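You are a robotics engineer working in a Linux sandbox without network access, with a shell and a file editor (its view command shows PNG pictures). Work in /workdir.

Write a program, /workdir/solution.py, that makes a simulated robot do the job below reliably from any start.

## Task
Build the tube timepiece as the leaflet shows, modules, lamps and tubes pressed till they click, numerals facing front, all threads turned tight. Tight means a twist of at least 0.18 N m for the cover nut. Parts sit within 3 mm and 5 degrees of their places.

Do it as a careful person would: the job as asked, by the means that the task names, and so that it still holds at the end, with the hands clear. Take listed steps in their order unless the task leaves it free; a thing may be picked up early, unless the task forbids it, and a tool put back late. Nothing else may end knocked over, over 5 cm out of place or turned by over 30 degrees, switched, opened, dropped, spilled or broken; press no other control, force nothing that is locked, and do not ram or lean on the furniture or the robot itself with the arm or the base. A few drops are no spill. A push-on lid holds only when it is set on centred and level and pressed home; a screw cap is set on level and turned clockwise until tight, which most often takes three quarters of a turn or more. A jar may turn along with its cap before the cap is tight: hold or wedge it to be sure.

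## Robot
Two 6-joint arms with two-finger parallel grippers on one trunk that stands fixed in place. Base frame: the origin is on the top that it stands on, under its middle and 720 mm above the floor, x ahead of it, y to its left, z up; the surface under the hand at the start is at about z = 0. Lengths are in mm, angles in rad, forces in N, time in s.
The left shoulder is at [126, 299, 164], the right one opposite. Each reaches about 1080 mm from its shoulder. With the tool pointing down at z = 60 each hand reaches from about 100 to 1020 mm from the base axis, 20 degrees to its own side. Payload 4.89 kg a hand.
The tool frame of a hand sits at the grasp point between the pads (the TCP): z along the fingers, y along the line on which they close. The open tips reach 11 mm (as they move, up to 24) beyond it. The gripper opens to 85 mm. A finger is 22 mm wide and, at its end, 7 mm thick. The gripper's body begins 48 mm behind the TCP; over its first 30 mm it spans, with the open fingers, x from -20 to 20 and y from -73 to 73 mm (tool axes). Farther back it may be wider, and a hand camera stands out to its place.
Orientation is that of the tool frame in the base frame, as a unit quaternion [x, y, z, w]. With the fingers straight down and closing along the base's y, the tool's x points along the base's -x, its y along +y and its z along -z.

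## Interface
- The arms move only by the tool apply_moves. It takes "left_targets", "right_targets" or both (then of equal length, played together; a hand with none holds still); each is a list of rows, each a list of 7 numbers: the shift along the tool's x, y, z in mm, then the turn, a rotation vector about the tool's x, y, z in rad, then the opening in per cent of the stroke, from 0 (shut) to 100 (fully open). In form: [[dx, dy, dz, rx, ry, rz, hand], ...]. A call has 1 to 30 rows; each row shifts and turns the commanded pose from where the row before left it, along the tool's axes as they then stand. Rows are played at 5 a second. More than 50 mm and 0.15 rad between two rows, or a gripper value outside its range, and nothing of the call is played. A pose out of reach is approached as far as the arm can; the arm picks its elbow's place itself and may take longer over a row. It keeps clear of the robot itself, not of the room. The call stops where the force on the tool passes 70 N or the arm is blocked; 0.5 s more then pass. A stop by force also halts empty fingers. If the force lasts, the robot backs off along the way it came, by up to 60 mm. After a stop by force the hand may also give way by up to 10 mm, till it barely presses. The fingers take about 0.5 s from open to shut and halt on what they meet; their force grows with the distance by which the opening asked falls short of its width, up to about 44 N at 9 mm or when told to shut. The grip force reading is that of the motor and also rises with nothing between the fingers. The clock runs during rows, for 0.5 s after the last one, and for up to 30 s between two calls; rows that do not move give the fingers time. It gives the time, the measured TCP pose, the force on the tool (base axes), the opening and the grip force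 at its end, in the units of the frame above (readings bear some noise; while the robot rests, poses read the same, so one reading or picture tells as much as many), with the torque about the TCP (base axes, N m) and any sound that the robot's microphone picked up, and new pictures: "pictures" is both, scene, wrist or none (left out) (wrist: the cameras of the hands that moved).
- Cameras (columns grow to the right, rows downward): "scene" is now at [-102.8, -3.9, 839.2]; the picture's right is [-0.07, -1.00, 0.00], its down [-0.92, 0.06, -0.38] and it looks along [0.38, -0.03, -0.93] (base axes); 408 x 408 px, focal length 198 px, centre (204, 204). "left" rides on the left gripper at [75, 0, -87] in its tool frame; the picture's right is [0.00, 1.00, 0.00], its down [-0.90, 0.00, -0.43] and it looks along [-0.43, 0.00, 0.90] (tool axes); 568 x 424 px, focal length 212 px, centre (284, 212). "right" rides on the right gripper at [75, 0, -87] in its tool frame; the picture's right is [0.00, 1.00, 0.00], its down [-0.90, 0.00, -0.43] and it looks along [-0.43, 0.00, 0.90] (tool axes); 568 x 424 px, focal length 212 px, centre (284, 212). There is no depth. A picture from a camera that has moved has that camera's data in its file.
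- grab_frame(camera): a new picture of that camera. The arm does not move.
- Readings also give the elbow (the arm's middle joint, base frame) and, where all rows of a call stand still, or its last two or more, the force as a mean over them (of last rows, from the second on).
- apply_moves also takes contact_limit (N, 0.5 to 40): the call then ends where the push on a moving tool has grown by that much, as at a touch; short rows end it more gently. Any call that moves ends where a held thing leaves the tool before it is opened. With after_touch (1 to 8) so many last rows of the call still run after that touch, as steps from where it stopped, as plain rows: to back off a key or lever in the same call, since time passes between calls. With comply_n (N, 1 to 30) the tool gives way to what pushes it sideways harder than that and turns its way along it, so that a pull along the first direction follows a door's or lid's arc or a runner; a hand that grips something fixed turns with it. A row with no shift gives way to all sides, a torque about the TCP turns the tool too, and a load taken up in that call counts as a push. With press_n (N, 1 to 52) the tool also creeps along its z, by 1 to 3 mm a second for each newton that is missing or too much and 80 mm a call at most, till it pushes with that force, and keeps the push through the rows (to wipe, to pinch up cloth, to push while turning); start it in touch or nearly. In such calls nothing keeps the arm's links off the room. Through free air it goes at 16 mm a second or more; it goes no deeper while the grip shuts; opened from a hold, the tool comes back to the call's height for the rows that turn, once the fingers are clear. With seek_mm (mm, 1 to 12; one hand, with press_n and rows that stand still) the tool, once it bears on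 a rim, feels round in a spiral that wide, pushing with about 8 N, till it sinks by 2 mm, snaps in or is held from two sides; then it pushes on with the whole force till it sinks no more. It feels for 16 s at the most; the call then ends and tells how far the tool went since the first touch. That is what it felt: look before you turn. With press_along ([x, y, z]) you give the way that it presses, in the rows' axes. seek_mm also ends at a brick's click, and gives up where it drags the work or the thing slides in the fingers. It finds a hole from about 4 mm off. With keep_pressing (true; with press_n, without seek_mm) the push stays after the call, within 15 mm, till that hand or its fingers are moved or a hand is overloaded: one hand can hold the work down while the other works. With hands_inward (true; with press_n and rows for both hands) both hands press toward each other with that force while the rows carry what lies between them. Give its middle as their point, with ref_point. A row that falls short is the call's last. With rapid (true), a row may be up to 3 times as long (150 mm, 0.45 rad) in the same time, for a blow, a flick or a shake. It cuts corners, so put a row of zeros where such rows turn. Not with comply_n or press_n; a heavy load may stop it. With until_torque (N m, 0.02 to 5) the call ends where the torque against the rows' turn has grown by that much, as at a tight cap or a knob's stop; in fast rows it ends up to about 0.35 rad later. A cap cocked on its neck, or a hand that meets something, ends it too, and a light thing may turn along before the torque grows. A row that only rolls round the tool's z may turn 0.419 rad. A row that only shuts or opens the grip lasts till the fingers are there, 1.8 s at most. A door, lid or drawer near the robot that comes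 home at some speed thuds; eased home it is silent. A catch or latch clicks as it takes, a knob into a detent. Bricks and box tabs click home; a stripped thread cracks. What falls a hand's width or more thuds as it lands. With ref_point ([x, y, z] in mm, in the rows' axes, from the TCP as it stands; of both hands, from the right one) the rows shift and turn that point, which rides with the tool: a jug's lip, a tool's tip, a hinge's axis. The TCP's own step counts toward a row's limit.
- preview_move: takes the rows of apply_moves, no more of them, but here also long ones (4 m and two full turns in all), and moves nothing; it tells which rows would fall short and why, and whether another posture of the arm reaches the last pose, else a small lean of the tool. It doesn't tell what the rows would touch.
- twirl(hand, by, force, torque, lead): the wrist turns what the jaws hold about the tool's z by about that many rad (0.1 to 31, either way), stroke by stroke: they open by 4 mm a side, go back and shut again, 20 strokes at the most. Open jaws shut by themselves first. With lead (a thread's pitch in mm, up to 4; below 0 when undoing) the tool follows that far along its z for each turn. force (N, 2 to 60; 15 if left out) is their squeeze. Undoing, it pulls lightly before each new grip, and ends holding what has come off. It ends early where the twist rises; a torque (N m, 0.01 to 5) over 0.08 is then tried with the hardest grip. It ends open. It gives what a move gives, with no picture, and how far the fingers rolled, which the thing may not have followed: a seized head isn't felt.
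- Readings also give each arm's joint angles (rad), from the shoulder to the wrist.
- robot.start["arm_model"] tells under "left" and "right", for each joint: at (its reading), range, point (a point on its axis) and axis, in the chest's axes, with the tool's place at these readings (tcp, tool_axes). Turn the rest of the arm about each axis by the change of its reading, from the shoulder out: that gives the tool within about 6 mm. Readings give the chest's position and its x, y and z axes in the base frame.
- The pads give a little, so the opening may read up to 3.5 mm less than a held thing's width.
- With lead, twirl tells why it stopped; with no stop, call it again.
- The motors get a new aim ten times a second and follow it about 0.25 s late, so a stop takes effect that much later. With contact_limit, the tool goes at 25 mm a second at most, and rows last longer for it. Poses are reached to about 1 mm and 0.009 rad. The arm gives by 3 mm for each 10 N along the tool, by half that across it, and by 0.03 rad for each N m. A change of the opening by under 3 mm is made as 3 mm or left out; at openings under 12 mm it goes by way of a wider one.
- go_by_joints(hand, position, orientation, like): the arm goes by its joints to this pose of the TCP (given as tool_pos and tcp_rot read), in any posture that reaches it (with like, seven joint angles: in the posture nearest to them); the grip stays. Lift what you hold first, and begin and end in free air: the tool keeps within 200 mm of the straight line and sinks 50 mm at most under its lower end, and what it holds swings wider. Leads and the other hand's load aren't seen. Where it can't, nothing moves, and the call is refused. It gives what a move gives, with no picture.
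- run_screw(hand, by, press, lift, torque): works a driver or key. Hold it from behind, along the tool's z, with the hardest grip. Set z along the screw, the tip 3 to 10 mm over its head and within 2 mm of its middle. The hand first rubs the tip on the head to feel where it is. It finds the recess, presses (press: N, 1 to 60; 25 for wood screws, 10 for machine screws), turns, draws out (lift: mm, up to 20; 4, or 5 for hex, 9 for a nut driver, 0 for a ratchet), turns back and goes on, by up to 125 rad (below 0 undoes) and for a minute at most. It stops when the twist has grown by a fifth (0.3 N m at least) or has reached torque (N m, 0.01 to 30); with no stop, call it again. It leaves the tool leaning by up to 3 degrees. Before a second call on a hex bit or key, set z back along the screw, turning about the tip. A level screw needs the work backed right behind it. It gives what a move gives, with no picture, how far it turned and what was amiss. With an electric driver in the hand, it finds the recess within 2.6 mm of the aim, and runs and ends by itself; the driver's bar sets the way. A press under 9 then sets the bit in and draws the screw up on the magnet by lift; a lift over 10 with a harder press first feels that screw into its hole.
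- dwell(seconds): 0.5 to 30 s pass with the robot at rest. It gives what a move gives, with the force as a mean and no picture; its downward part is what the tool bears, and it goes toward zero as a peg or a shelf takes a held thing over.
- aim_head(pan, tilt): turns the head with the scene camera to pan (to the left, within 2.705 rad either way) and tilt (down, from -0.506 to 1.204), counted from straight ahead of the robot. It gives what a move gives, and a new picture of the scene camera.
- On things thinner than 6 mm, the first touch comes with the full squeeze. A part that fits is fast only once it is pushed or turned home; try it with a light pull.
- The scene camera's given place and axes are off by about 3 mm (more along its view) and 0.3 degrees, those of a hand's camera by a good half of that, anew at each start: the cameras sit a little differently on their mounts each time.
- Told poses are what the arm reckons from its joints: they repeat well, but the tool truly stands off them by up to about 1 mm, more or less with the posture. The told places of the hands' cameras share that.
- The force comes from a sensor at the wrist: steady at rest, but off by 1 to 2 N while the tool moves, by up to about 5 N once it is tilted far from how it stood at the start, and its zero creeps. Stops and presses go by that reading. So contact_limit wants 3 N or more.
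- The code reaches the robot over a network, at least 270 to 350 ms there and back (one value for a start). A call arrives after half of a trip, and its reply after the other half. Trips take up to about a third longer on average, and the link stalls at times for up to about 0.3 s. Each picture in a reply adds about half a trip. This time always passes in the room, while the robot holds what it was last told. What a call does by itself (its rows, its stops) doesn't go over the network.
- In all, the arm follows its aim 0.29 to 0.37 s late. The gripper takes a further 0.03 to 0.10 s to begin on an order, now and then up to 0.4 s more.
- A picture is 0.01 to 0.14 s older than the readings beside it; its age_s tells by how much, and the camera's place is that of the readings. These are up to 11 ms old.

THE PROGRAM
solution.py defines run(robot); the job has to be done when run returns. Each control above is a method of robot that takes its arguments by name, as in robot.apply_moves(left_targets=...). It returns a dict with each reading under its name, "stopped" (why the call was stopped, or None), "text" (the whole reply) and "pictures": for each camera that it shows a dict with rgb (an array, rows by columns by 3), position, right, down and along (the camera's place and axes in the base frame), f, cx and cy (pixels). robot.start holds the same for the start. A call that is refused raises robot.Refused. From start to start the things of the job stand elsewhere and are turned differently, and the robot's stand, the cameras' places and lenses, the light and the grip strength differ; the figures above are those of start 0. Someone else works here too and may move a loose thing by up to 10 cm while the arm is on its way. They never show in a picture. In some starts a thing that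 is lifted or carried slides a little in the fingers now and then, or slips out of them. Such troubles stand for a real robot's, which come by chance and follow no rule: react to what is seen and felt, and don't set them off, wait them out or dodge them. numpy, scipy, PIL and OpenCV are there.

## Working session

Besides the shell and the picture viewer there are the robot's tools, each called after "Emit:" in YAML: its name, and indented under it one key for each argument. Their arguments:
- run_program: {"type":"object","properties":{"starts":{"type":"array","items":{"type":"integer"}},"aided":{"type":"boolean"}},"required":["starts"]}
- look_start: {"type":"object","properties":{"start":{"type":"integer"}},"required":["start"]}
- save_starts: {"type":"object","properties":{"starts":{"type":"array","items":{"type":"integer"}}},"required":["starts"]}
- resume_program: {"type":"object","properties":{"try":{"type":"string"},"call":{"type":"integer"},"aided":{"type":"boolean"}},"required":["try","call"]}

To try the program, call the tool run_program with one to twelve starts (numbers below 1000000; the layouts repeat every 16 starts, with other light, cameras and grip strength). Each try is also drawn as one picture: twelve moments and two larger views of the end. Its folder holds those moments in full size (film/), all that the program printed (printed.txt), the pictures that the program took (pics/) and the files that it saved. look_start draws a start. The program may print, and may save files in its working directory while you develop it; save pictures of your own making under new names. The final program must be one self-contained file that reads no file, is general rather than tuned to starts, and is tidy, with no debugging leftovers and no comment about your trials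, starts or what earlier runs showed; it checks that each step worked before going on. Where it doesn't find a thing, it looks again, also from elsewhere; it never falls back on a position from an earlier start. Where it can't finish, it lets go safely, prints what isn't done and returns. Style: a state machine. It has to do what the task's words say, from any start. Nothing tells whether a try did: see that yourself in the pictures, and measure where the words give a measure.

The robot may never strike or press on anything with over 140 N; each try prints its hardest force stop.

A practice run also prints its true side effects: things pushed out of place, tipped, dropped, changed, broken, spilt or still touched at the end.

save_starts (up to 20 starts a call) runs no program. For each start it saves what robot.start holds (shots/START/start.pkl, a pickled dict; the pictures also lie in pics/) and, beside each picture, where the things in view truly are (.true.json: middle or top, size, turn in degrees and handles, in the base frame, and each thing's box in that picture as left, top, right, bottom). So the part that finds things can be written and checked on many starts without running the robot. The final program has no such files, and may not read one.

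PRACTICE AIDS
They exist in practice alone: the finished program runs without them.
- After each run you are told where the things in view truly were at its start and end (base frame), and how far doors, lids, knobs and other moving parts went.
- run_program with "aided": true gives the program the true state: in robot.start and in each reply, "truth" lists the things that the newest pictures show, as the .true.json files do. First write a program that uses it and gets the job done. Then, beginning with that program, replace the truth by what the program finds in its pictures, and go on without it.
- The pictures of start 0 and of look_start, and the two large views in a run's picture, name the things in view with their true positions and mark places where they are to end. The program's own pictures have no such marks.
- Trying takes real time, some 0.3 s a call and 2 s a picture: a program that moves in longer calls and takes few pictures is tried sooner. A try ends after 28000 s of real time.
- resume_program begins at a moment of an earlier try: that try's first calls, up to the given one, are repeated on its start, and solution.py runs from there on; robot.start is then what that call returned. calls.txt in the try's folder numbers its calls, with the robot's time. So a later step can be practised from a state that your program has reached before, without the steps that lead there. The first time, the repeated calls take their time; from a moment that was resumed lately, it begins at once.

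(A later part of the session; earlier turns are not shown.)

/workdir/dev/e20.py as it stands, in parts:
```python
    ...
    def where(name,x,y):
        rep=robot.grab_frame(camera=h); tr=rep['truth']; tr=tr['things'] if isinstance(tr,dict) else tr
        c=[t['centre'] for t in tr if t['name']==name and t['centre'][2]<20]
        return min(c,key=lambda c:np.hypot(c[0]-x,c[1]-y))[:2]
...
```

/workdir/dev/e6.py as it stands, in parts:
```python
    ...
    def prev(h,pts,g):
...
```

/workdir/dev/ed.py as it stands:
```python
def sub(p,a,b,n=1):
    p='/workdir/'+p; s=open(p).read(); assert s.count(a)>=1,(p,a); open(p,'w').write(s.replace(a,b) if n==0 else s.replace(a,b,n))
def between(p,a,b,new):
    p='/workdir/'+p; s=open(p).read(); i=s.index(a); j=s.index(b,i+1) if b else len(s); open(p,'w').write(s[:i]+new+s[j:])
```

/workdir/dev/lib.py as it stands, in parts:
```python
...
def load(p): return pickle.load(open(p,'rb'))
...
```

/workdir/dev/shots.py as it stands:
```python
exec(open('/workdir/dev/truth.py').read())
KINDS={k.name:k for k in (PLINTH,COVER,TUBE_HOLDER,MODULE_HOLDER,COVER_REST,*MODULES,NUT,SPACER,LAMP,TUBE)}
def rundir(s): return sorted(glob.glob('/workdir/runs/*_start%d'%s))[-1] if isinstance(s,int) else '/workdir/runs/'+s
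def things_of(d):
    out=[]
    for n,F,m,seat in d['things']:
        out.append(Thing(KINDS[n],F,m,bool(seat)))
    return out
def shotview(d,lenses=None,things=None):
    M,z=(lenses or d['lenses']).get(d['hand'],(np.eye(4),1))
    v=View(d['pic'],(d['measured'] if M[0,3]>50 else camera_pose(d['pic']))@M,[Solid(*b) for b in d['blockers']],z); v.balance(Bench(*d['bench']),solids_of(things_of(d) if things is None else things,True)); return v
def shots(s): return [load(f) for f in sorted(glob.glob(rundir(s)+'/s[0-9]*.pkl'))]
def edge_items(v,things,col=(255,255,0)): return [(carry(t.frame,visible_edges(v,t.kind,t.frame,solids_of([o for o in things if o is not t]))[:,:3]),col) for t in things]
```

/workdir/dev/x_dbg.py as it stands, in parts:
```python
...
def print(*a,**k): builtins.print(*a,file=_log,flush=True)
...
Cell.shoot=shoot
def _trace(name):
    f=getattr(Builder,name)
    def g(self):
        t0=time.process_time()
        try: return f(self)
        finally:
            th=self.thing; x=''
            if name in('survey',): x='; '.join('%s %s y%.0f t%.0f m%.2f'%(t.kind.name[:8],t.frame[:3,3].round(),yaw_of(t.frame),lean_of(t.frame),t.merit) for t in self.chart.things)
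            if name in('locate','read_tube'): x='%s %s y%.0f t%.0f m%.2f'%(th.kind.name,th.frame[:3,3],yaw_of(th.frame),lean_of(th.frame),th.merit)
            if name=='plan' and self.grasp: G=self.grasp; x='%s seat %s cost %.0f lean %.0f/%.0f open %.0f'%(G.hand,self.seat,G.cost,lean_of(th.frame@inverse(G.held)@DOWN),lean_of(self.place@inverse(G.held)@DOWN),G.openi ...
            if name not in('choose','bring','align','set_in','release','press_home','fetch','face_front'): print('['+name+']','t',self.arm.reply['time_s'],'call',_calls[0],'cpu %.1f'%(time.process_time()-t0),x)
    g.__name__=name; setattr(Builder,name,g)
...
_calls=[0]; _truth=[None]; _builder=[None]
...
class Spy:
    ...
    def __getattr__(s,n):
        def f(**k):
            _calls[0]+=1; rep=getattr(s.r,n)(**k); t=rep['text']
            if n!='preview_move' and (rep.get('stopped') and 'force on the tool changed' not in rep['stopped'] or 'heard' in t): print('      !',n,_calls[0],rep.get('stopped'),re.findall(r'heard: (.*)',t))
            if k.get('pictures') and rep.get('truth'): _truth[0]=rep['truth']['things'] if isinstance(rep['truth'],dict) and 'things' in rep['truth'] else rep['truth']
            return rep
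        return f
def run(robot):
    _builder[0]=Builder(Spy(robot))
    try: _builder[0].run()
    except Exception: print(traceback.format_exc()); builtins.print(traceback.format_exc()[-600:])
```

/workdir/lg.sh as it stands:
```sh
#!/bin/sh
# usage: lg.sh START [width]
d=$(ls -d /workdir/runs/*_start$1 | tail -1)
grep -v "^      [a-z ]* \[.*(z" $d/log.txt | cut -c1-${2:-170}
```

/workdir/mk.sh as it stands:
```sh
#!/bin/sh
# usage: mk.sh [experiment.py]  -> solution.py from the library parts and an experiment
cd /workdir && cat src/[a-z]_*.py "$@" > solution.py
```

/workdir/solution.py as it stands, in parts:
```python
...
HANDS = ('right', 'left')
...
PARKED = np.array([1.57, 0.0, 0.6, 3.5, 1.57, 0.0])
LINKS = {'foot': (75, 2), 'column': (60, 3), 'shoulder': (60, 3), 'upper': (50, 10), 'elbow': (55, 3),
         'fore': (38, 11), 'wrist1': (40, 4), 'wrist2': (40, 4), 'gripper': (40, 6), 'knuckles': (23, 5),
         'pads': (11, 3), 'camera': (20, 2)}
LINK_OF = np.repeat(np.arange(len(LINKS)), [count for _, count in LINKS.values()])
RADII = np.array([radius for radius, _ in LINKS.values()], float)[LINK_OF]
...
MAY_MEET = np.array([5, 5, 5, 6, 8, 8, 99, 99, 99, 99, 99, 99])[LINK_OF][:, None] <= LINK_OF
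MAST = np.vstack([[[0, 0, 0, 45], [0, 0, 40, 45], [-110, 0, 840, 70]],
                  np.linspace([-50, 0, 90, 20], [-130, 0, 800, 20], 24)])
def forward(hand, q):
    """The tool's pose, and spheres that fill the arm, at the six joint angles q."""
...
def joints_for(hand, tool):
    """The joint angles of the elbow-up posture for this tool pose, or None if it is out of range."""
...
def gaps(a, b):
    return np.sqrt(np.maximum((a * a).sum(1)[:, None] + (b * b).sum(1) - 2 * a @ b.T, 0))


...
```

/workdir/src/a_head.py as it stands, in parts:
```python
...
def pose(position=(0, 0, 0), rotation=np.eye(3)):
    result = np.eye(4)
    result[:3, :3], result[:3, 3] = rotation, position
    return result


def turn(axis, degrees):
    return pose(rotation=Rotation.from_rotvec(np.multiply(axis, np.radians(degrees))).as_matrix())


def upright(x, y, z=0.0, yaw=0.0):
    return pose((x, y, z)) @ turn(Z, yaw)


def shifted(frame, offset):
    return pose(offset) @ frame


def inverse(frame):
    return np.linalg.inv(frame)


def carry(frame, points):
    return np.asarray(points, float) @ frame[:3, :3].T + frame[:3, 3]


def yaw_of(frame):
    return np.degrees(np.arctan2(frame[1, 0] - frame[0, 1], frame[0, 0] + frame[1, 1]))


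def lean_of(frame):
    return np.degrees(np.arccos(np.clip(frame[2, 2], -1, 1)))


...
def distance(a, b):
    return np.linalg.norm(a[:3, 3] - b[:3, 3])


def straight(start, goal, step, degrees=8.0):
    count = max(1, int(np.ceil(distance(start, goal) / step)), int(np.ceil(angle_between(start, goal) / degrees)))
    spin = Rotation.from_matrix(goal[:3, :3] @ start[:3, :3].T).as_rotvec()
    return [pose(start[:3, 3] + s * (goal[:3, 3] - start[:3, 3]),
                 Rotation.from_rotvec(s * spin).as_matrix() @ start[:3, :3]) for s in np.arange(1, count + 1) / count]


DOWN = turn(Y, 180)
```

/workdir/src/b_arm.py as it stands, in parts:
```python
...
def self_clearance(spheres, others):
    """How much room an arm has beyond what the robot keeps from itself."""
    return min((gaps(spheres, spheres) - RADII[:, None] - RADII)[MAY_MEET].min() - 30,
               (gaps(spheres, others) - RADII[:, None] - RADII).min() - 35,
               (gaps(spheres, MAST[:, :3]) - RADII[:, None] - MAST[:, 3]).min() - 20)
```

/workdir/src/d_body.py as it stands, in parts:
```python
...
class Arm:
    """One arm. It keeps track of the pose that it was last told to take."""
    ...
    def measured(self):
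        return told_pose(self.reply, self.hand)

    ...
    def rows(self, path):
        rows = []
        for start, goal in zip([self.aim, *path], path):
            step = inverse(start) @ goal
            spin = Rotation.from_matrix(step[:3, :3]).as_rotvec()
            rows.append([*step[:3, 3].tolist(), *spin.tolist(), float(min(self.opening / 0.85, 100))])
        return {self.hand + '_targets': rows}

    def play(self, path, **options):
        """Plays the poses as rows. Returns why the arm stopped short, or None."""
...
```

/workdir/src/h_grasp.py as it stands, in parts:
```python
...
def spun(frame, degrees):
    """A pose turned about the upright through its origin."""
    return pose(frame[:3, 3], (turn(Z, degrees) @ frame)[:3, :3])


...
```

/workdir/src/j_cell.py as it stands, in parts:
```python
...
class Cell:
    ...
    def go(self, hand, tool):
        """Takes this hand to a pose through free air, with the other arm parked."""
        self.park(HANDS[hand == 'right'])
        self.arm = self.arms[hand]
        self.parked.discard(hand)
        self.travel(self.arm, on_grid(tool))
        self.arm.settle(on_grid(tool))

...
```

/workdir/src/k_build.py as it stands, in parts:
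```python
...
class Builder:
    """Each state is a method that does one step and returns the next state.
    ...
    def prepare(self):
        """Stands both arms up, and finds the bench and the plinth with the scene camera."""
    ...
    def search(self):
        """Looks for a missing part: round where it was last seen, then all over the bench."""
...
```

```bash
cd /workdir && python3 - <<'E'
exec(open('dev/ed.py').read())
D='dev/x_dbg.py'
sub(D,"""        t0=time.process_time()
        try: return f(self)
""","""        t0=time.process_time()
        pickle.dump((_calls[0],name,_plain(self,{})),_states); _states.flush()
        try: return f(self)
""")
sub(D,"def _trace(name):","""_states=open('states.pkl','wb'); _raw=open('raw.pkl','wb')
_KINDS={k.name:k for k in list(globals().values()) if isinstance(k,Kind)}
def _plain(o,memo):
    if isinstance(o,Kind): return ('#kind',o.name)
    if isinstance(o,Spy): return ('#robot',)
    if type(o).__name__ in ('Builder','Cell','Arm','Chart','Bench','Thing','Grasp','Pinch'):
        if id(o) in memo: return ('#ref',id(o))
        memo[id(o)]=1
        return ('#obj',id(o),type(o).__name__,{k:_plain(v,memo) for k,v in vars(o).items()})
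    if isinstance(o,dict): return {k:_plain(v,memo) for k,v in o.items() if k not in('pictures','truth','text','arm_model')}
    if isinstance(o,(list,tuple)): return type(o)(_plain(v,memo) for v in o)
    return o
def _revive(o,memo,robot):
    if isinstance(o,tuple) and o and isinstance(o[0],str) and o[0][0]=='#':
        if o[0]=='#kind': return _KINDS[o[1]]
        if o[0]=='#robot': return robot
        if o[0]=='#ref': return memo[o[1]]
        r=memo[o[1]]=object.__new__(globals()[o[2]]); r.__dict__.update({k:_revive(v,memo,robot) for k,v in o[3].items()}); return r
    if isinstance(o,dict): return {k:_revive(v,memo,robot) for k,v in o.items()}
    if isinstance(o,(list,tuple)): return type(o)(_revive(v,memo,robot) for v in o)
    return o
def _trace(name):""")
sub(D,"_calls[0]+=1; rep=getattr(s.r,n)(**k); t=rep['text']\n","""_calls[0]+=1
            try: rep=getattr(s.r,n)(**k); t=rep['text']
            except s.Refused as e:
                pickle.dump((_calls[0],n,k,{'text':'REFUSED %s'%e}),_raw); print('      ! REFUSED',n,_calls[0],e); raise
            pickle.dump((_calls[0],n,k,{a:b for a,b in rep.items() if a not in('pictures','truth')}),_raw); _raw.flush()
""")
sub(D,"""    try: _builder[0].run()
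""","""    try:
        if 'SNAP' in globals():
            call,name,plain=pickle.loads(__import__('base64').b64decode(SNAP)); b=_builder[0]=_revive(plain,{},Spy(robot)); _calls[0]=call
            if 'patch' in globals(): name=patch(b) or name
            b.prepare,first=(lambda: (b.__dict__.pop('prepare'),getattr(b,name))[1]),None
        _builder[0].run()
""")
sub(D,"builtins.print(traceback.format_exc()[-600:])","builtins.print(traceback.format_exc()[-200:])")
sub(D,"print(traceback.format_exc());","print(traceback.format_exc()[-2500:]);")
sub(D,"""        try: return f(self)
""","""        if 'STOP' in globals() and STOP(self,name): print('STOP'); self.open=[]; return None
        try: return f(self)
""")
open('/workdir/dev/rs.py','w').write('''# usage: rs.py RUNDIR CALL [state] [extra.py] -> solution.py resuming from the last snapshot at or before CALL
import sys,pickle,base64,os
d='/workdir/runs/'+sys.argv[1]; want=int(sys.argv[2]); rest=sys.argv[3:]; extra=[a for a in rest if a.endswith('.py')]; names=[a for a in rest if not a.endswith('.py')]
f=open(d+'/states.pkl','rb'); best=None
while True:
    try: s=pickle.load(f)
    except EOFError: break
    if s[0]<=want and (not names or s[1]==names[0]): best=s
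open('/workdir/dev/x_snap.py','w').write('\\nSNAP=%r\\n'%base64.b64encode(pickle.dumps(best)))
os.system('cd /workdir && ./mk.sh dev/x_dbg.py dev/x_snap.py '+' '.join(extra)); print('resume',sys.argv[1],'call',best[0],best[1])
''')
E
cat > dev/c3.py <<'E'
exec(open('/workdir/dev/lib.py').read()); exec(open('/workdir/dev/shots.py').read())
def why(hand,tool):
    q=joints_for(hand,tool); S=forward(hand,q)[1]; O=forward(HANDS[hand=='right'],PARKED)[1]; N=list(LINKS)
    g=np.where(MAY_MEET,gaps(S,S)-RADII[:,None]-RADII,999); i,j=np.unravel_index(g.argmin(),g.shape)
    h=gaps(S,O)-RADII[:,None]-RADII; k,l=np.unravel_index(h.argmin(),h.shape)
    m=gaps(S,MAST[:,:3])-RADII[:,None]-MAST[:,3]; a,b=np.unravel_index(m.argmin(),m.shape)
    return 'q %s self %.0f %s-%s other %.0f %s-%s mast %.0f %s-%d'%(q,g.min(),N[LINK_OF[i]],N[LINK_OF[j]],h.min(),N[LINK_OF[k]],N[LINK_OF[l]],m.min(),N[LINK_OF[a]],b)
E
./lg.sh 30 140 | grep -B14 -m1 "face_front: " | grep shot; ./lg.sh 18 140 | grep -B3 "held back" | cut -c1-120; sed -n 515,528p runs/040_start30/calls.txt; ls runs/040_start30/pics | tail -3
```

```text
   shot 90 right t 1055.0 [215. -46. 147.] yaw -123 lean 0
   shot 91 right t 1060.3 [214. -46. 104.] yaw -123 lean 0
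[read_tube] t 1014.3 call 457 cpu 2.2 tube [241.17 474.03   7.  ] y-129 t0 m0.47
[plan] t 1014.3 call 457 cpu 0.1 right seat 11 cost 19 lean 6/6 open 31
      lag [-0.8 -6.  50.6] 0.6574737745474646 68
fetch: the right arm stopped short: it was held back
--
[read_tube] t 1136.6 call 499 cpu 0.6 tube [241.18 473.79   7.  ] y-129 t0 m0.47
[plan] t 1136.6 call 499 cpu 0.1 right seat 11 cost 19 lean 6/6 open 31
      lag [-5.7 -7.1 45.8] 0.7077449903756728 68
fetch: the right arm stopped short: it was held back
--
[read_tube] t 1198.9 call 512 cpu 1.7 tube [241.55 472.46   7.  ] y-129 t0 m0.47
[plan] t 1198.9 call 512 cpu 0.1 right seat 11 cost 19 lean 6/6 open 31
      lag [ 1.4  0.7 52.8] 0.9631813770616318 72
fetch: the right arm stopped short: it was held back
515 1052.7 s apply_moves
516 1053.8 s go_by_joints
517 1055.0 s apply_moves
518 1058.0 s apply_moves
519 1059.1 s go_by_joints
520 1060.3 s apply_moves
521 1063.4 s apply_moves
522 1064.8 s apply_moves
523 1067.6 s apply_moves
524 1074.6 s apply_moves
525 1076.3 s apply_moves
526 1079.3 s apply_moves
527 1080.7 s apply_moves
528 1082.0 s apply_moves
647_right.png
652_right.json
652_right.png
```

```bash
cd /workdir && cat > /tmp/a.py <<'E'
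exec(open('/workdir/dev/c3.py').read())
for y in (-113,-123,-134,-143,-153): print(y,why('right',upright(214,-46,93,y)@DOWN))
for y in (0,60,90,120,-60): print(y,why('right',upright(241,474,123,y)@DOWN))
E
python3 /tmp/a.py; cat > dev/e31.py <<'E'

def run(robot):
    np.set_printoptions(precision=2,suppress=True,linewidth=200)
    a=Arm(robot,'right'); start=a.aim; print(start[:3,3],yaw_of(start@DOWN),a.joints)
    print(robot.preview_move(**a.rows(straight(a.aim,spun(start,-40),5,4)))['text'])
    for k in range(6):
        s=a.play(straight(a.aim,spun(a.aim,-6),5,1.2),until_torque=0.06)
        print(s,(a.measured-start)[:3,3],'%.1f'%yaw_of(a.measured@inverse(start)),a.force,a.reply['right_torque'])
        if s: break
E
./mk.sh dev/e31.py
```

```text
-113 q [ 0.84 -0.04  2.32  2.27  1.57  2.81] self 84 fore-gripper other 347 camera-column mast 131 knuckles-1
-123 q [ 0.84 -0.04  2.32  2.27  1.57  2.99] self 84 fore-gripper other 357 camera-column mast 133 knuckles-1Traceback (most recent call last):
  File "/tmp/a.py", line 2, in <module>
    for y in (-113,-123,-134,-143,-153): print(y,why('right',upright(214,-46,93,y)@DOWN))
                                                 ~~~^^^^^^^^^^^^^^^^^^^^^^^^^^^^^^^^^^^^
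  File "<string>", line 3, in why
  File "/workdir/src/b_arm.py", line 24, in forward
    ahead = np.array([np.cos(q[0]), np.sin(q[0]), 0])
                             ~^^^
TypeError: 'NoneType' object is not subscriptable
```

Emit:
resume_program:
  try: "040_start30"
  call: 523

```text
start 30: the program ran to its end; ended at 1082 s after 7 calls; force stops 0; side effects: tc tube2 is still touched; picture: runs/041_start30/film.png
truly, at the start (base frame, mm): clock plinth middle [195.0, 20.0, 26.0], turned -49.0 degrees; cover spacer middle [297.0, -150.0, 6.0], turned 85.0 degrees; cover spacer middle [279.0, -225.0, 6.0], turned -149.0 degrees; clock cover middle [375.0, 70.0, 14.0], turned -85.0 degrees; supply module middle [336.0, -449.0, 10.0], turned -116.0 degrees; controller module middle [405.0, -268.0, 16.0], turned -90.0 degrees; timekeeper module middle [385.0, -93.0, 9.0], turned -175.0 degrees; cover nut middle [344.0, -203.0, 8.0], turned -36.0 degrees; digit tube middle [284.0, 413.0, 39.0], turned -90.0 degrees; digit tube middle [336.0, 413.0, 39.0], turned -55.0 degrees; digit tube middle [284.0, 363.0, 39.0], turned -110.0 degrees; digit tube middle [336.0, 363.0, 39.0], turned -80.0 degrees; digit tube middle [284.0, 313.0, 39.0], turned -130.0 degrees; digit tube middle [336.0, 313.0, 39.0], turned -75.0 degrees; dot lamp middle [284.0, 263.0, 29.0], turned -90.0 degrees; dot lamp middle [336.0, 263.0, 29.0], turned -90.0 degrees
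truly, at the end (base frame, mm): clock plinth middle [199.0, 1.0, 26.0], turned -47.0 degrees; clock cover middle [185.0, -12.0, 42.0], turned 133.0 degrees; supply module middle [165.0, 72.0, 39.0], turned -47.0 degrees; controller module middle [216.0, 18.0, 38.0], turned -46.0 degrees; timekeeper module middle [264.0, -33.0, 38.0], turned -47.0 degrees; cover nut middle [267.0, -99.0, 51.0], turned 69.0 degrees; cover nut middle [103.0, 76.0, 51.0], turned 61.0 degrees; digit tube middle [284.0, 413.0, 39.0], turned -90.0 degrees; digit tube middle [336.0, 413.0, 39.0], turned -55.0 degrees; digit tube middle [229.0, -60.0, 64.0], turned -39.0 degrees; digit tube middle [336.0, 363.0, 39.0], turned -80.0 degrees; digit tube middle [284.0, 313.0, 39.0], turned -130.0 degrees; digit tube middle [336.0, 313.0, 39.0], turned -75.0 degrees; dot lamp middle [210.0, -39.0, 52.0], turned 102.0 degrees; dot lamp middle [159.0, 16.0, 52.0], turned 14.0 degrees; cover rest middle [375.0, 70.0, 6.0], turned -85.0 degrees
[214.3 -45.8  93.4] -113.25559523037249 [ 0.84 -0.04  2.31  2.27  1.58  2.82]
right hand would fall short: row 5, 6, 7, 8, 9, 10, 11 (row 5: joint 6 at its end (1 is at the shoulder); short by 2.0 mm and 0.07 rad; another posture of the arm reaches the last pose)
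None [ 0.  -0.1 -0.1] -6.1 [0.3 0.2 0.7] [-0.03, 0.03, 0.01]
None [ 0.1 -0.1 -0.2] -12.1 [0.  0.1 0.6] [-0.01, -0.03, 0.02]
None [ 3.7 -3.3  0.2] -15.0 [-1.9  1.9  1.2] [0.05, 0.04, 0.0]
None [ 8.3 -7.5  0.3] -16.5 [-2.7  1.9  1.3] [0.03, 0.01, 0.02]
None [ 12.6 -11.7   0.2] -18.1 [-2.3  2.4  3.2] [0.12, 0.03, -0.03]
None [ 16.  -16.1   0.5] -19.4 [-2.3  3.6  1.7] [0.14, 0.12, 0.02]
```

```bash
cd /workdir && sed -n 457,462p runs/040_start18/calls.txt; sed -n 227,234p runs/040_start28/calls.txt; cat > dev/e31.py <<'E'

def run(robot):
    np.set_printoptions(precision=2,suppress=True,linewidth=200)
    a=Arm(robot,'right'); start=a.aim; print(start[:3,3],yaw_of(start@DOWN),lean_of(start@DOWN),a.joints,robot.start['text'][:200])
    print(start.tolist(),robot.start['left_joint angles'])
    for d in ((0,0,-10),(0,0,-50),(10,0,0),(-10,0,0),(0,10,0),(0,-10,0)):
        print(d,robot.preview_move(**a.rows(straight(a.aim,shifted(a.aim,d),5,4)))['text'])
    for ax in (X,Y,Z):
        for s in (4,-4): print(ax,s,robot.preview_move(**a.rows([a.aim@turn(ax,s)]))['text'])
E
./mk.sh dev/e31.py
```

```text
457 1014.3 s apply_moves
458 1022.0 s apply_moves
459 1028.2 s apply_moves
460 1036.0 s apply_moves
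461 1043.1 s apply_moves
462 1045.1 s apply_moves
227 490.8 s go_by_joints
228 492.0 s apply_moves
229 495.6 s apply_moves
230 497.0 s apply_moves
231 498.5 s apply_moves
232 499.9 s apply_moves
233 501.5 s apply_moves
234 502.9 s apply_moves
```

Emit:
resume_program:
  try: "040_start28"
  call: 230

```text
start 28: the program ran to its end; ended at 501 s after 12 calls; force stops 0; side effects: none; picture: runs/042_start28/film.png
truly, at the start (base frame, mm): clock plinth middle [147.0, 9.0, 26.0], turned -85.0 degrees; clock cover middle [369.0, 82.0, 14.0], turned -80.0 degrees; supply module middle [384.0, -365.0, 17.0], turned -88.0 degrees; controller module middle [381.0, -295.0, 16.0], turned -88.0 degrees; timekeeper module middle [398.0, -89.0, 9.0], turned 1.0 degrees; digit tube middle [266.0, 397.0, 39.0], turned -66.0 degrees; digit tube middle [313.0, 418.0, 39.0], turned -31.0 degrees; digit tube middle [286.0, 351.0, 39.0], turned -86.0 degrees; digit tube middle [334.0, 373.0, 39.0], turned -56.0 degrees; digit tube middle [307.0, 306.0, 39.0], turned -106.0 degrees; digit tube middle [354.0, 327.0, 39.0], turned -51.0 degrees; dot lamp middle [327.0, 260.0, 29.0], turned -66.0 degrees; dot lamp middle [375.0, 282.0, 29.0], turned -66.0 degrees; leaflet middle [539.0, -50.0, 133.0], turned -90.0 degrees; leaflet middle [541.0, 395.0, 133.0], turned 90.0 degrees; cover rest middle [369.0, 82.0, 6.0], turned -80.0 degrees
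truly, at the end (base frame, mm): clock plinth middle [148.0, 10.0, 26.0], turned -85.0 degrees; clock cover middle [129.0, 8.0, 42.0], turned -85.0 degrees; supply module middle [166.0, 86.0, 39.0], turned -85.0 degrees; controller module middle [172.0, 12.0, 38.0], turned -86.0 degrees; timekeeper module middle [177.0, -58.0, 38.0], turned -84.0 degrees; cover nut middle [290.0, -349.0, 8.0], turned 164.0 degrees; cover nut middle [220.0, -393.0, 8.0], turned 145.0 degrees; digit tube middle [266.0, 397.0, 39.0], turned -66.0 degrees; digit tube middle [313.0, 418.0, 39.0], turned -31.0 degrees; digit tube middle [286.0, 351.0, 39.0], turned -86.0 degrees; digit tube middle [334.0, 373.0, 39.0], turned -56.0 degrees; digit tube middle [307.0, 306.0, 39.0], turned -106.0 degrees; digit tube middle [354.0, 327.0, 39.0], turned -51.0 degrees; dot lamp middle [327.0, 260.0, 29.0], turned -66.0 degrees; dot lamp middle [375.0, 282.0, 29.0], turned -66.0 degrees; module holder middle [381.0, -292.0, 7.0], turned -88.0 degrees
[ 234.4 -401.    70. ] 152.8784585290428 12.894816609073244 [-0.68 -0.72  2.7   1.76  1.61  2.95] time_s: 497.0
left_tool_pos: [-74.0, 238.0, 1171.8]
left_tcp_rot: [0.085, 0.083, -0.702, 0.703]
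left_ft_force: [2.7, -0.9, -2.7]
left_mean force: [2.39, -0.81, -2.89]
left_torque: [-0.2, -0.41, 0.08]

[[0.8676672782996935, -0.4560169190694512, -0.1979951102689352, 234.4], [-0.44424556649384284, -0.8899700516471594, 0.10295233762143081, -401.0], [-0.22315772632505212, -0.0013699246541440252, -0.9747813870237136, 70.0], [0.0, 0.0, 0.0, 1.0]] [1.564, 0.0, 0.0, 0.599, 3.501, 1.566, 0.005]
(0, 0, -10) right hand would fall short: row 1, 2 (row 1: the arm would meet the robot's body; short by 3.0 mm and 0.0 rad; another posture of the arm reaches the last pose)
(0, 0, -50) right hand would fall short: row 1, 2, 3, 4, 5, 6, 7, 8, 9, 10 (row 1: the arm would meet the robot's body; short by 3.0 mm and 0.0 rad; no clear posture reaches the last pose from here; it does with the tool turned by [-0.244, -0.087, 0.035] rad about the base axes)
(10, 0, 0) every row is in reach
(-10, 0, 0) right hand would fall short: row 1, 2 (row 1: the arm would meet the robot's body; short by 5.0 mm and 0.0 rad; no clear posture reaches the last pose from here; it does with the tool turned by [-0.244, -0.087, 0.035] rad about the base axes)
(0, 10, 0) right hand would fall short: row 1, 2 (row 1: the arm would meet the robot's body; short by 4.0 mm and 0.0 rad; no clear posture reaches the last pose from here; it does with the tool turned by [-0.244, -0.087, 0.035] rad about the base axes)
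(0, -10, 0) every row is in reach
[1. 0. 0.] 4 right hand would fall short: row 1 (row 1: the arm would meet the robot's body; short by 0.0 mm and 0.07 rad; no clear posture reaches the last pose from here; it does with the tool turned by [-0.227, 0.122, 0.052] rad about the base axes)
[1. 0. 0.] -4 every row is in reach
[0. 1. 0.] 4 right hand would fall short: row 1 (row 1: the arm would meet the robot's body; short by 0.0 mm and 0.07 rad; no clear posture reaches the last pose from here; it does with the tool turned by [-0.244, -0.087, 0.035] rad about the base axes)
[0. 1. 0.] -4 every row is in reach
[0. 0. 1.] 4 every row is in reach
[0. 0. 1.] -4 every row is in reach
```

Emit:
resume_program:
  try: "040_start18"
  call: 462

```text
start 18: the program ran to its end; ended at 1050 s after 12 calls; force stops 0; side effects: none; picture: runs/043_start18/film.png
truly, at the start (base frame, mm): clock plinth middle [166.0, 194.0, 26.0], turned -34.0 degrees; cover spacer middle [275.0, 38.0, 6.0], turned 17.0 degrees; clock cover middle [369.0, 299.0, 14.0], turned -98.0 degrees; supply module middle [371.0, -239.0, 10.0], turned -2.0 degrees; controller module middle [385.0, -62.0, 16.0], turned -96.0 degrees; timekeeper module middle [393.0, 16.0, 16.0], turned -96.0 degrees; cover nut middle [265.0, -6.0, 8.0], turned 139.0 degrees; cover nut middle [338.0, 91.0, 8.0], turned 15.0 degrees; digit tube middle [241.0, 574.0, 39.0], turned -90.0 degrees; digit tube middle [293.0, 574.0, 39.0], turned -55.0 degrees; digit tube middle [241.0, 524.0, 39.0], turned -110.0 degrees; digit tube middle [293.0, 524.0, 39.0], turned -80.0 degrees; digit tube middle [241.0, 474.0, 39.0], turned -130.0 degrees; digit tube middle [293.0, 474.0, 39.0], turned -75.0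 degrees; dot lamp middle [241.0, 424.0, 29.0], turned -90.0 degrees; dot lamp middle [293.0, 424.0, 29.0], turned -90.0 degrees
truly, at the end (base frame, mm): clock plinth middle [166.0, 194.0, 26.0], turned -34.0 degrees; clock cover middle [155.0, 178.0, 42.0], turned -34.0 degrees; supply module middle [117.0, 256.0, 39.0], turned -34.0 degrees; controller module middle [179.0, 214.0, 38.0], turned -34.0 degrees; timekeeper module middle [237.0, 175.0, 38.0], turned -34.0 degrees; cover nut middle [255.0, 111.0, 51.0], turned -106.0 degrees; cover nut middle [56.0, 245.0, 51.0], turned 117.0 degrees; digit tube middle [241.0, 574.0, 39.0], turned -90.0 degrees; digit tube middle [293.0, 574.0, 39.0], turned -55.0 degrees; digit tube middle [241.0, 524.0, 39.0], turned -110.0 degrees; digit tube middle [293.0, 524.0, 39.0], turned -80.0 degrees; digit tube middle [241.0, 474.0, 39.0], turned -130.0 degrees; digit tube middle [293.0, 474.0, 39.0], turned -75.0 degrees; dot lamp middle [124.0, 199.0, 52.0], turned -140.0 degrees; dot lamp middle [187.0, 157.0, 52.0], turned 114.0 degrees; tube holder middle [267.0, 499.0, 7.0], turned -90.0 degrees
[240.1 466.1 174.6] 80.74218480856086 5.3598707399863015 [ 1.22  1.13  0.28  1.5   1.55 -0.19] time_s: 1045.1
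left_tool_pos: [-73.6, 236.9, 1171.5]
left_tcp_rot: [-0.086, -0.086, 0.702, -0.702]
left_ft_force: [3.8, -1.2, 0.5]
left_torque: [0.01, -0.51, -0.38]
left_finger_gap: 85.1
left_gripper_
[[-0.16026146196280497, -0.9869869069001795, 0.013157105196836542, 240.1], [-0.9826465423095538, 0.16078950631853087, 0.09247976830053724, 466.1], [-0.09339184491497285, 0.0018921589413510714, -0.9956276327211485, 174.6], [0.0, 0.0, 0.0, 1.0]] [1.567, -0.002, 0.0, 0.602, 3.498, 1.569, 0.005]
(0, 0, -10) every row is in reach
(0, 0, -50) every row is in reach
(10, 0, 0) every row is in reach
(-10, 0, 0) right hand would fall short: row 2 (row 2: the arm would meet the robot's body; short by 5.0 mm and 0.0 rad; no clear posture reaches the last pose from here; it does with the tool turned by [0.262, -0.035, 0.0] rad about the base axes)
(0, 10, 0) right hand would fall short: row 1, 2 (row 1: the arm would meet the robot's body; short by 4.0 mm and 0.0 rad; no clear posture reaches the last pose from here; it does with the tool turned by [0.262, -0.035, 0.0] rad about the base axes)
(0, -10, 0) every row is in reach
[1. 0. 0.] 4 right hand would fall short: row 1 (row 1: the arm would meet the robot's body; short by 0.0 mm and 0.07 rad; no clear posture reaches the last pose from here; it does with the tool turned by [0.262, -0.035, 0.017] rad about the base axes)
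[1. 0. 0.] -4 every row is in reach
[0. 1. 0.] 4 right hand would fall short: row 1 (row 1: the arm is stretched; short by 0.0 mm and 0.07 rad; no clear posture reaches the last pose from here; it does with the tool turned by [0.262, -0.035, 0.0] rad about the base axes)
[0. 1. 0.] -4 every row is in reach
[0. 0. 1.] 4 every row is in reach
[0. 0. 1.] -4 every row is in reach
```

```bash
cd /workdir; cat > /tmp/a.py <<'E'
exec(open('/workdir/dev/c3.py').read())
A=np.array([[0.8676672782996935, -0.4560169190694512, -0.1979951102689352, 234.4], [-0.44424556649384284, -0.8899700516471594, 0.10295233762143081, -401.0], [-0.22315772632505212, -0.0013699246541440252, -0.9747813870237136, 70.0], [0.0, 0.0, 0.0, 1.0]])
B=np.array([[-0.16026146196280497, -0.9869869069001795, 0.013157105196836542, 240.1], [-0.9826465423095538, 0.16078950631853087, 0.09247976830053724, 466.1], [-0.09339184491497285, 0.0018921589413510714, -0.9956276327211485, 174.6], [0.0, 0.0, 0.0, 1.0]])
N=list(LINKS)
for T in (A,B):
    print(why('right',T))
    S=forward('right',joints_for('right',T))[1]; O=forward('left',PARKED)[1]
    for nm,Q in (('self',S),('other',O)):
        g=gaps(S,Q)-RADII[:,None]-RADII
        L=sorted((g[LINK_OF==i][:,LINK_OF==j].min().round(),N[i],N[j]) for i in range(12) for j in range(12) if (nm=='other' or j>i+2 and i<6))
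        print(nm,[l for l in L if l[0]<70][:12])
print(forward('left',PARKED)[1][[0,4,7,17,18,31,35,39,45]])
E
python3 /tmp/a.py; cat dev/prevfit.py | head -40; ls dev/*.pkl runs/*/*.pkl 2>/dev/null | grep -v "/s[0-9][0-9][0-9].pkl" | head -20
```

```text
q [-0.67 -0.72  2.7   1.76  1.61  2.95] self 46 shoulder-gripper other 430 elbow-wrist2 mast 59 elbow-16
self [(np.float64(45.0), 'foot', 'upper'), (np.float64(46.0), 'shoulder', 'gripper'), (np.float64(51.0), 'shoulder', 'knuckles'), (np.float64(54.0), 'upper', 'gripper'), (np.float64(65.0), 'column', 'wrist1'), (np.float64(65.0), 'upper', 'knuckles'), (np.float64(66.0), 'upper', 'wrist2'), (np.float64(67.0), 'column', 'fore')]
other []
q [ 1.22  1.13  0.28  1.5   1.55 -0.19] self 85 fore-gripper other 62 knuckles-column mast 59 elbow-11
self [(np.float64(45.0), 'foot', 'upper')]
other [(np.float64(62.0), 'knuckles', 'column')]
[[  60.    420.      0.  ]
 [  60.    420.    184.  ]
 [ -98.    419.87  164.  ]
 [ -78.    419.89  564.  ]
 [  33.    419.98  589.  ]
 [  53.18  198.65  912.53]
 [ -73.82  198.55  912.53]
 [ -73.9   295.65  936.46]
 [ -74.    258.09 1088.9 ]]
import sys; sys.path.insert(0,'dev')
from kin0 import *
import json,re
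def segd(a,b,c,d):
    t=np.linspace(0,1,60)[:,None]; P=a+(b-a)*t
    u=d-c; s=np.clip((P-c)@u/max(u@u,1e-9),0,1)[:,None]
    return np.linalg.norm(P-c-s*u,axis=1).min()
def caps(h,q):
    c=chain(h,q); n=c['n']; R=c['R']; tz=R[:,2]; p=c['p']
    return dict(base=(c['B']-Z*164,c['B']-Z*100,75),sh=(c['B']-Z*100,c['B']+Z*20,60),u0=(c['S']-100*n,c['S']+20*n,60),u1=(c['S'],c['S']+400*c['u'],50),
      f0=(c['E']+20*n,c['E']+140*n,55),f1=(c['E']+10*c['f'],c['E']+390*c['f'],38),w1=(c['W1']-20*n,c['W1']+120*n,40),w2=(c['W2']-20*c['e'],c['W3'],40),w3=(c['W3']-20*tz,c['W3']+60*tz,40),
      g=(c['W3']+100*tz,p-85*tz,40),fing=(p+R@[0,-50,-50],p+R@[0,50,-50],23),fl=(p+R@[0,-50,-50],p+R@[0,-46,0],11),fr=(p+R@[0,50,-50],p+R@[0,46,0],11),cam=(p+R@[80,-10,-100],p+R@[80,10,-100],20))
D=json.load(open('runs/008_start0/prev.json'))
for d in D:
    m=re.search(r'\(row (\d+): (.*?); short by ([\d.]+) mm and ([\d.]+)',d['text'])
    if not m: print(d['tag'],d['text'][:100]); continue
    k=int(m[1]); a=np.array(d['P'][k-1][0]); b=np.array(d['P'][k][0]); R=np.array(d['P'][k][1])
    p=b+(a-b)/np.linalg.norm(a-b)*float(m[3])
    q=ik('right',p,R,d['tag']=='own1')
    if q is None: print(d['tag'],p,m[2],'noik'); continue
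    A=caps('right',q); B=caps('left',d['ql']); res=[]
    names=list(A)
    for i,x in enumerate(names):
        for y in names[:i]:
            if (y in('base','sh','u0') and x in names[5:]) or (y=='u1' and x in names[6:]) or (y in ('f0','f1') and x in names[8:]):
                res.append((segd(*A[x][:2],*A[y][:2])-A[x][2]-A[y][2],x+'-'+y))
        for y in B: res.append((segd(*A[x][:2],*B[y][:2])-A[x][2]-B[y][2],x+'-L'+y))
        res.append((segd(*A[x][:2],Z*0,Z*40)-A[x][2]-45,x+'-foot'))
        res.append((segd(*A[x][:2],np.array([-60,0,100.]),np.array([-130,0,800.]))-A[x][2]-20,x+'-mast'))
    res.sort()
    print(d['tag'],k,p.round().astype(int),m[2][-16:],m[4],q[[0,1,3,4,6]].round(2),[(int(v),n) for v,n in res[:2]])
runs/003_start0/leaf0.pkl
runs/003_start0/leaf1.pkl
runs/003_start0/leaf2.pkl
runs/003_start0/leaf3.pkl
runs/003_start0/leaf4.pkl
runs/003_start0/leaf5.pkl
runs/003_start0/leaf_all.pkl
runs/003_start0/pl0.pkl
runs/004_start0/cover.pkl
runs/004_start0/mods.pkl
runs/004_start0/nut.pkl
runs/004_start0/pl0.pkl
runs/004_start0/pl1.pkl
runs/004_start0/pl2.pkl
runs/004_start0/sup.pkl
runs/004_start0/tubes.pkl
runs/004_start0/tubes2.pkl
runs/004_start0/tubes3.pkl
runs/005_start0/L0.pkl
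runs/005_start0/L1.pkl
```

```bash
cd /workdir && cat > dev/e32.py <<'E'

import pickle
def run(robot):
    b=Builder(robot); b.prepare(); c=b.cell; rng=np.random.default_rng(1); out=[]
    O=forward('left',PARKED)[1]
    for hub,opening in ((upright(380,-150,170,0)@DOWN,35),(upright(330,-420,170,-90)@DOWN,85),(upright(300,250,170,90)@DOWN,35)):
        c.arms['right'].opening=opening; c.go('right',hub); a=c.arm; n=0; tries=0
        while n<170 and tries<20000:
            tries+=1
            p=(rng.uniform(0,330),rng.uniform(-560,520),rng.uniform(15,200))
            T=upright(*p,yaw_of(hub@DOWN)+rng.uniform(-175,175))@DOWN
            az=rng.uniform(0,360); T=pose(p,(turn(carry(turn(Z,az),X),rng.choice([0,0,12,25,45]))@T)[:3,:3])
            if distance(T,hub)>520: continue
            q=joints_for('right',T)
            if q is None or not -35<self_clearance(forward('right',q)[1],O)<25: continue
            path=straight(a.aim,T,distance(T,hub)/29.5,999); Q=[joints_for('right',t) for t in path]
            if any(q is None for q in Q) or np.abs(np.diff(Q,axis=0)).max()>0.5: continue
            n+=1; out.append((opening,[a.aim]+path,robot.preview_move(**a.rows(path))['text']))
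    pickle.dump(out,open('prev.pkl','wb')); print(len(out))
E
./mk.sh dev/e32.py
```

```text
(no output)
```

Emit:
run_program:
  starts: [9]
  aided: true

```text
start 9: the program ran to its end; ended at 240 s after 523 calls; force stops 0; side effects: none; picture: runs/044_start9/film.png
truly, at the start (base frame, mm): clock plinth middle [171.0, -100.0, 26.0], turned 63.0 degrees; clock cover middle [402.0, 20.0, 14.0], turned -90.0 degrees; supply module middle [405.0, -338.0, 17.0], turned -90.0 degrees; controller module middle [405.0, -268.0, 16.0], turned -90.0 degrees; timekeeper module middle [405.0, -190.0, 16.0], turned -90.0 degrees; cover nut middle [349.0, -331.0, 8.0], turned -14.0 degrees; cover nut middle [331.0, -206.0, 8.0], turned -64.0 degrees; digit tube middle [316.0, 226.0, 39.0], turned -58.0 degrees; dot lamp middle [331.0, 178.0, 29.0], turned -73.0 degrees; leaflet middle [541.0, 395.0, 133.0], turned 90.0 degrees; hood nut middle [725.0, 296.0, 125.0], turned 90.0 degrees; leaflet middle [539.0, -50.0, 133.0], turned -90.0 degrees; inlet hood middle [725.0, 230.0, 127.0], turned 90.0 degrees; fleece cassette middle [725.0, 230.0, 100.0], turned 90.0 degrees; new cassette middle [725.0, 230.0, 80.0], turned 90.0 degrees; hood nut middle [725.0, 164.0, 125.0], turned 90.0 degrees
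truly, at the end (base frame, mm): clock plinth middle [171.0, -100.0, 26.0], turned 63.0 degrees; cover spacer middle [254.0, 100.0, 6.0], turned -76.0 degrees; clock cover middle [402.0, 20.0, 14.0], turned -90.0 degrees; controller module middle [405.0, -268.0, 16.0], turned -90.0 degrees; digit tube middle [237.0, 306.0, 39.0], turned -73.0 degrees; digit tube middle [287.0, 322.0, 39.0], turned -38.0 degrees; digit tube middle [252.0, 259.0, 39.0], turned -93.0 degrees; digit tube middle [301.0, 274.0, 39.0], turned -63.0 degrees; digit tube middle [266.0, 211.0, 39.0], turned -113.0 degrees; digit tube middle [316.0, 226.0, 39.0], turned -58.0 degrees; dot lamp middle [281.0, 163.0, 29.0], turned -73.0 degrees; dot lamp middle [331.0, 178.0, 29.0], turned -73.0 degrees; tube holder middle [284.0, 242.0, 7.0], turned -73.0 degrees; cover rest middle [402.0, 20.0, 6.0], turned -90.0 degrees; leaflet middle [541.0, 395.0, 133.0], turned 90.0 degrees; leaflet middle [539.0, -50.0, 133.0], turned -90.0 degrees
510
```

```bash
cd /workdir && cat > dev/c4.py <<'E'
exec(open('/workdir/dev/lib.py').read())
D=load('/workdir/runs/044_start9/prev.pkl'); N=list(LINKS); O=forward('left',PARKED)[1]
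def pairs(T):
    q=joints_for('right',T)
    if q is None: return None
    S=forward('right',q)[1]; r={}
    g=np.where(MAY_MEET,gaps(S,S)-RADII[:,None]-RADII,999); h=gaps(S,O)-RADII[:,None]-RADII; m=gaps(S,MAST[:,:3])-RADII[:,None]-MAST[:,3]
    for i in range(12):
        for j in range(12):
            r[N[i]+'-'+N[j]]=g[LINK_OF==i][:,LINK_OF==j].min(); r[N[i]+'-L'+N[j]]=h[LINK_OF==i][:,LINK_OF==j].min()
        r[N[i]+'-mfoot']=m[LINK_OF==i][:,:2].min(); r[N[i]+'-mast']=m[LINK_OF==i][:,2:].min()
    return r
B=[];F=[]; why=Counter()
for op,path,text in D:
    m=re.search(r'\(row (\d+): (.*?); short by ([\d.]+) mm and ([\d.]+)',text)
    k=int(m[1]) if m else len(path)
    F+=[(op,T) for T in path[max(1,k-6):k]]
    if not m: continue
    why[m[2]]+=1
    if 'meet' not in m[2]: continue
    a,b=path[k-1],path[k]; s=1-min(float(m[3])/distance(a,b),1)
    T=([a]+straight(a,b,distance(a,b)/20+1e-6,99))[int(round(s*20))]
    B.append((op,T,m[2]))
print(why,len(F))
if __name__=='__main__':
    low={}
    for op,T in F:
        for k,v in pairs(T).items(): low[k]=min(low.get(k,999),v)
    G={}
    for op,T,w in B:
        r=pairs(T); k=min(r,key=lambda k:r[k]-min(max(low[k],0),45)); G.setdefault((w[-12:],k),[]).append(int(r[k]))
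    for k in sorted(G): print(k,'free>=%.0f'%low[k[1]],sorted(G[k]))
E
python3 dev/c4.py
```

```text
Counter({"the arm would meet the robot's body": 195, 'the arm would meet the other arm': 16}) 3060
('he other arm', 'camera-Lcolumn') free>=-4 [-3, 16]
('he other arm', 'gripper-Lcolumn') free>=20 [20]
('he other arm', 'gripper-Lfoot') free>=38 [34]
('he other arm', 'gripper-Lshoulder') free>=43 [42, 44, 46, 46]
('he other arm', 'gripper-Lupper') free>=6 [4]
('he other arm', 'knuckles-Lcolumn') free>=4 [4]
('he other arm', 'knuckles-Lshoulder') free>=24 [23, 23]
('he other arm', 'pads-Lcolumn') free>=19 [17]
('he other arm', 'pads-Lfoot') free>=20 [23]
('he other arm', 'pads-Lshoulder') free>=44 [42, 47]
("robot's body", 'camera-Lcolumn') free>=-4 [18]
("robot's body", 'camera-Lfoot') free>=17 [16]
("robot's body", 'camera-mast') free>=3 [7, 17, 21, 22, 23, 25, 26, 27, 28, 31, 31, 31, 32, 32, 32, 33, 33, 33, 37]
("robot's body", 'camera-mfoot') free>=10 [14, 30, 36]
("robot's body", 'column-camera') free>=24 [24, 35]
("robot's body", 'column-knuckles') free>=18 [13, 33]
("robot's body", 'column-wrist1') free>=43 [68]
("robot's body", 'elbow-mast') free>=-5 [0, 3, 4, 6, 7, 7, 7, 8, 8, 10, 11, 16, 17, 17, 17, 18, 19, 19, 19, 21]
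("robot's body", 'foot-pads') free>=31 [36]
("robot's body", 'fore-camera') free>=17 [34]
("robot's body", 'fore-gripper') free>=56 [68, 69, 72, 84]
("robot's body", 'gripper-mast') free>=22 [22, 22, 24, 29, 35, 42, 51]
("robot's body", 'knuckles-Lfoot') free>=13 [41]
("robot's body", 'knuckles-mast') free>=7 [5, 22, 31]
("robot's body", 'knuckles-mfoot') free>=0 [-1, 0, 2, 5, 24]
("robot's body", 'pads-Lfoot') free>=20 [17, 29, 31]
("robot's body", 'pads-mast') free>=33 [45, 47, 48, 52, 55, 56]
("robot's body", 'pads-mfoot') free>=4 [1, 9, 11, 12, 15, 15, 17, 17, 17, 18, 18, 20, 21, 22, 24, 24, 26]
("robot's body", 'shoulder-gripper') free>=35 [35, 38, 39, 40, 41, 46]
("robot's body", 'shoulder-knuckles') free>=-4 [22, 29, 30]
("robot's body", 'shoulder-pads') free>=24 [19, 29, 31, 35, 37, 39, 45]
("robot's body", 'upper-camera') free>=28 [26, 27, 27, 27, 28, 28, 28, 29, 30, 30, 30, 30, 30, 30, 30, 31, 31, 31, 31, 31, 31, 32, 32, 32, 32, 32, 32, 48]
("robot's body", 'upper-gripper') free>=44 [54, 58, 59, 63, 63, 63, 67]
("robot's body", 'upper-knuckles') free>=13 [24, 26, 39, 40, 42, 42, 42, 42, 42, 43, 43, 43, 43, 43, 44, 44, 44, 44, 45]
("robot's body", 'upper-pads') free>=37 [39, 41, 42, 42, 50, 51, 54, 55, 56, 57, 59]
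("robot's body", 'wrist1-mast') free>=11 [11, 26, 28, 31]
("robot's body", 'wrist2-mast') free>=9 [9, 12, 12, 15, 15, 18, 18, 19, 24, 27, 28, 29, 30]
```

```bash
cd /workdir && cat > /tmp/a.py <<'E'
__name__='x'; exec(open('/workdir/dev/c4.py').read())
for op,T,w in B:
    r=pairs(T); k=min(r,key=r.get)
    if r[k]>47:
        q=joints_for('right',T); S=forward('right',q)[1]
        print(op,T[:3,3].round(),q,'elbow',S[LINK_OF==4][-1].round(),[(k,int(r[k])) for k in sorted(r,key=r.get)[:3]])
print('elbow-mast')
for op,T,w in B:
    r=pairs(T); k=min(r,key=r.get)
    if k=='elbow-mast': S=forward('right',joints_for('right',T))[1]; print(S[LINK_OF==4][-1].round(),int(r[k]),end='; ')
E
python3 /tmp/a.py
```

```text
Counter({"the arm would meet the robot's body": 195, 'the arm would meet the other arm': 16}) 3060
35 [281. 310.  89.] [ 1.25  1.02  0.7   1.34  2.05 -0.35] elbow [ 36. -29. 386.] [('elbow-mast', 47), ('fore-camera', 58), ('upper-mast', 60)]
elbow-mast
[-66. -79. 428.] 6; [-93. -83. 419.] 8; [-40. -69. 426.] 8; [ 12. -48. 412.] 33; [-84. -85. 428.] 10; [-117.  -86.  407.] 17; [-92. -94. 434.] 19; [-109.  -94.  424.] 21; [-116.  -86.  409.] 17; [-73. -81. 428.] 7; [-69. -80. 429.] 7; [ 40. -40. 404.] 19; [-15. -56. 417.] 16; [ 68. -44. 411.] 23; [-58. -73. 424.] 4; [-22. -57. 416.] 11; [ -9. -56. 419.] 19; [-35. -62. 419.] 7; [-132.  -80.  387.] 18; [ 35. -40. 403.] 19; [ 37. -38. 401.] 17; [-55. -67. 418.] 0; [ 54. -43. 409.] 21; [ 32. -59. 431.] 35; [-49. -68. 421.] 3; [ 51. -44. 411.] 23; [ 36. -29. 386.] 47; 
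```

```bash
cd /workdir && cat > /tmp/a.py <<'E'
__name__='x'; exec(open('/workdir/dev/c4.py').read())
F=[]
for op,path,text in D:
    m=re.search(r'\(row (\d+):',text); k=int(m[1]) if m else len(path); F+=path[max(1,k-12):k]
SF=np.array([forward('right',joints_for('right',T))[1] for T in F])
print('free room at (x,0,z), by all links / links up to elbow')
for z in (0,50,100,164,230,300,350,400,450,550):
    row=[]
    for x in (-120,-90,-60,-30,0,30):
        d=np.linalg.norm(SF-(x,0,z),axis=2)-RADII; i=np.unravel_index(d.argmin(),d.shape)[1]
        row.append('%4d %-5s/%4d'%(d.min(),N[LINK_OF[i]][:5],d[:,LINK_OF<=4].min()))
    print('%3d'%z,*row)
E
python3 /tmp/a.py
```

```text
Counter({"the arm would meet the robot's body": 195, 'the arm would meet the other arm': 16}) 3060
free room at (x,0,z), by all links / links up to elbow
  0  116 knuck/ 271   93 knuck/ 266   75 knuck/ 263   63 knuck/ 257   61 knuck/ 252   39 pads / 250
 50   97 camer/ 227   82 camer/ 222   67 knuck/ 220   50 knuck/ 219   39 knuck/ 221   20 knuck/ 219
100   69 camer/ 181   47 camer/ 179   34 camer/ 177   36 camer/ 179   15 knuck/ 176   -4 camer/ 174
164   67 wrist/ 123   45 camer/ 124   32 camer/ 126   15 camer/ 130   -4 camer/ 123  -14 camer/ 118
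230   49 camer/  61   36 camer/  68   27 camer/  79   11 camer/  83  -10 wrist/  69  -30 wrist/  62
300    7 elbow/   7   19 elbow/  19   27 wrist/  39    3 wrist/  30  -26 wrist/  18  -35 wrist/  -1
350    0 elbow/   0   12 elbow/  12   13 elbow/  13   -8 wrist/  -1  -38 wrist/  -8  -34 gripp/ -26
400   26 elbow/  26   23 elbow/  23    5 wrist/  14  -22 wrist/   1  -31 wrist/ -13  -35 wrist/ -21
450   37 elbow/  37   27 elbow/  27   17 wrist/  18   -3 wrist/  11  -21 wrist/   7  -24 wrist/   4
550   93 elbow/  93   85 elbow/  85   78 elbow/  78   71 gripp/  72   61 gripp/  68   58 fore /  66
```

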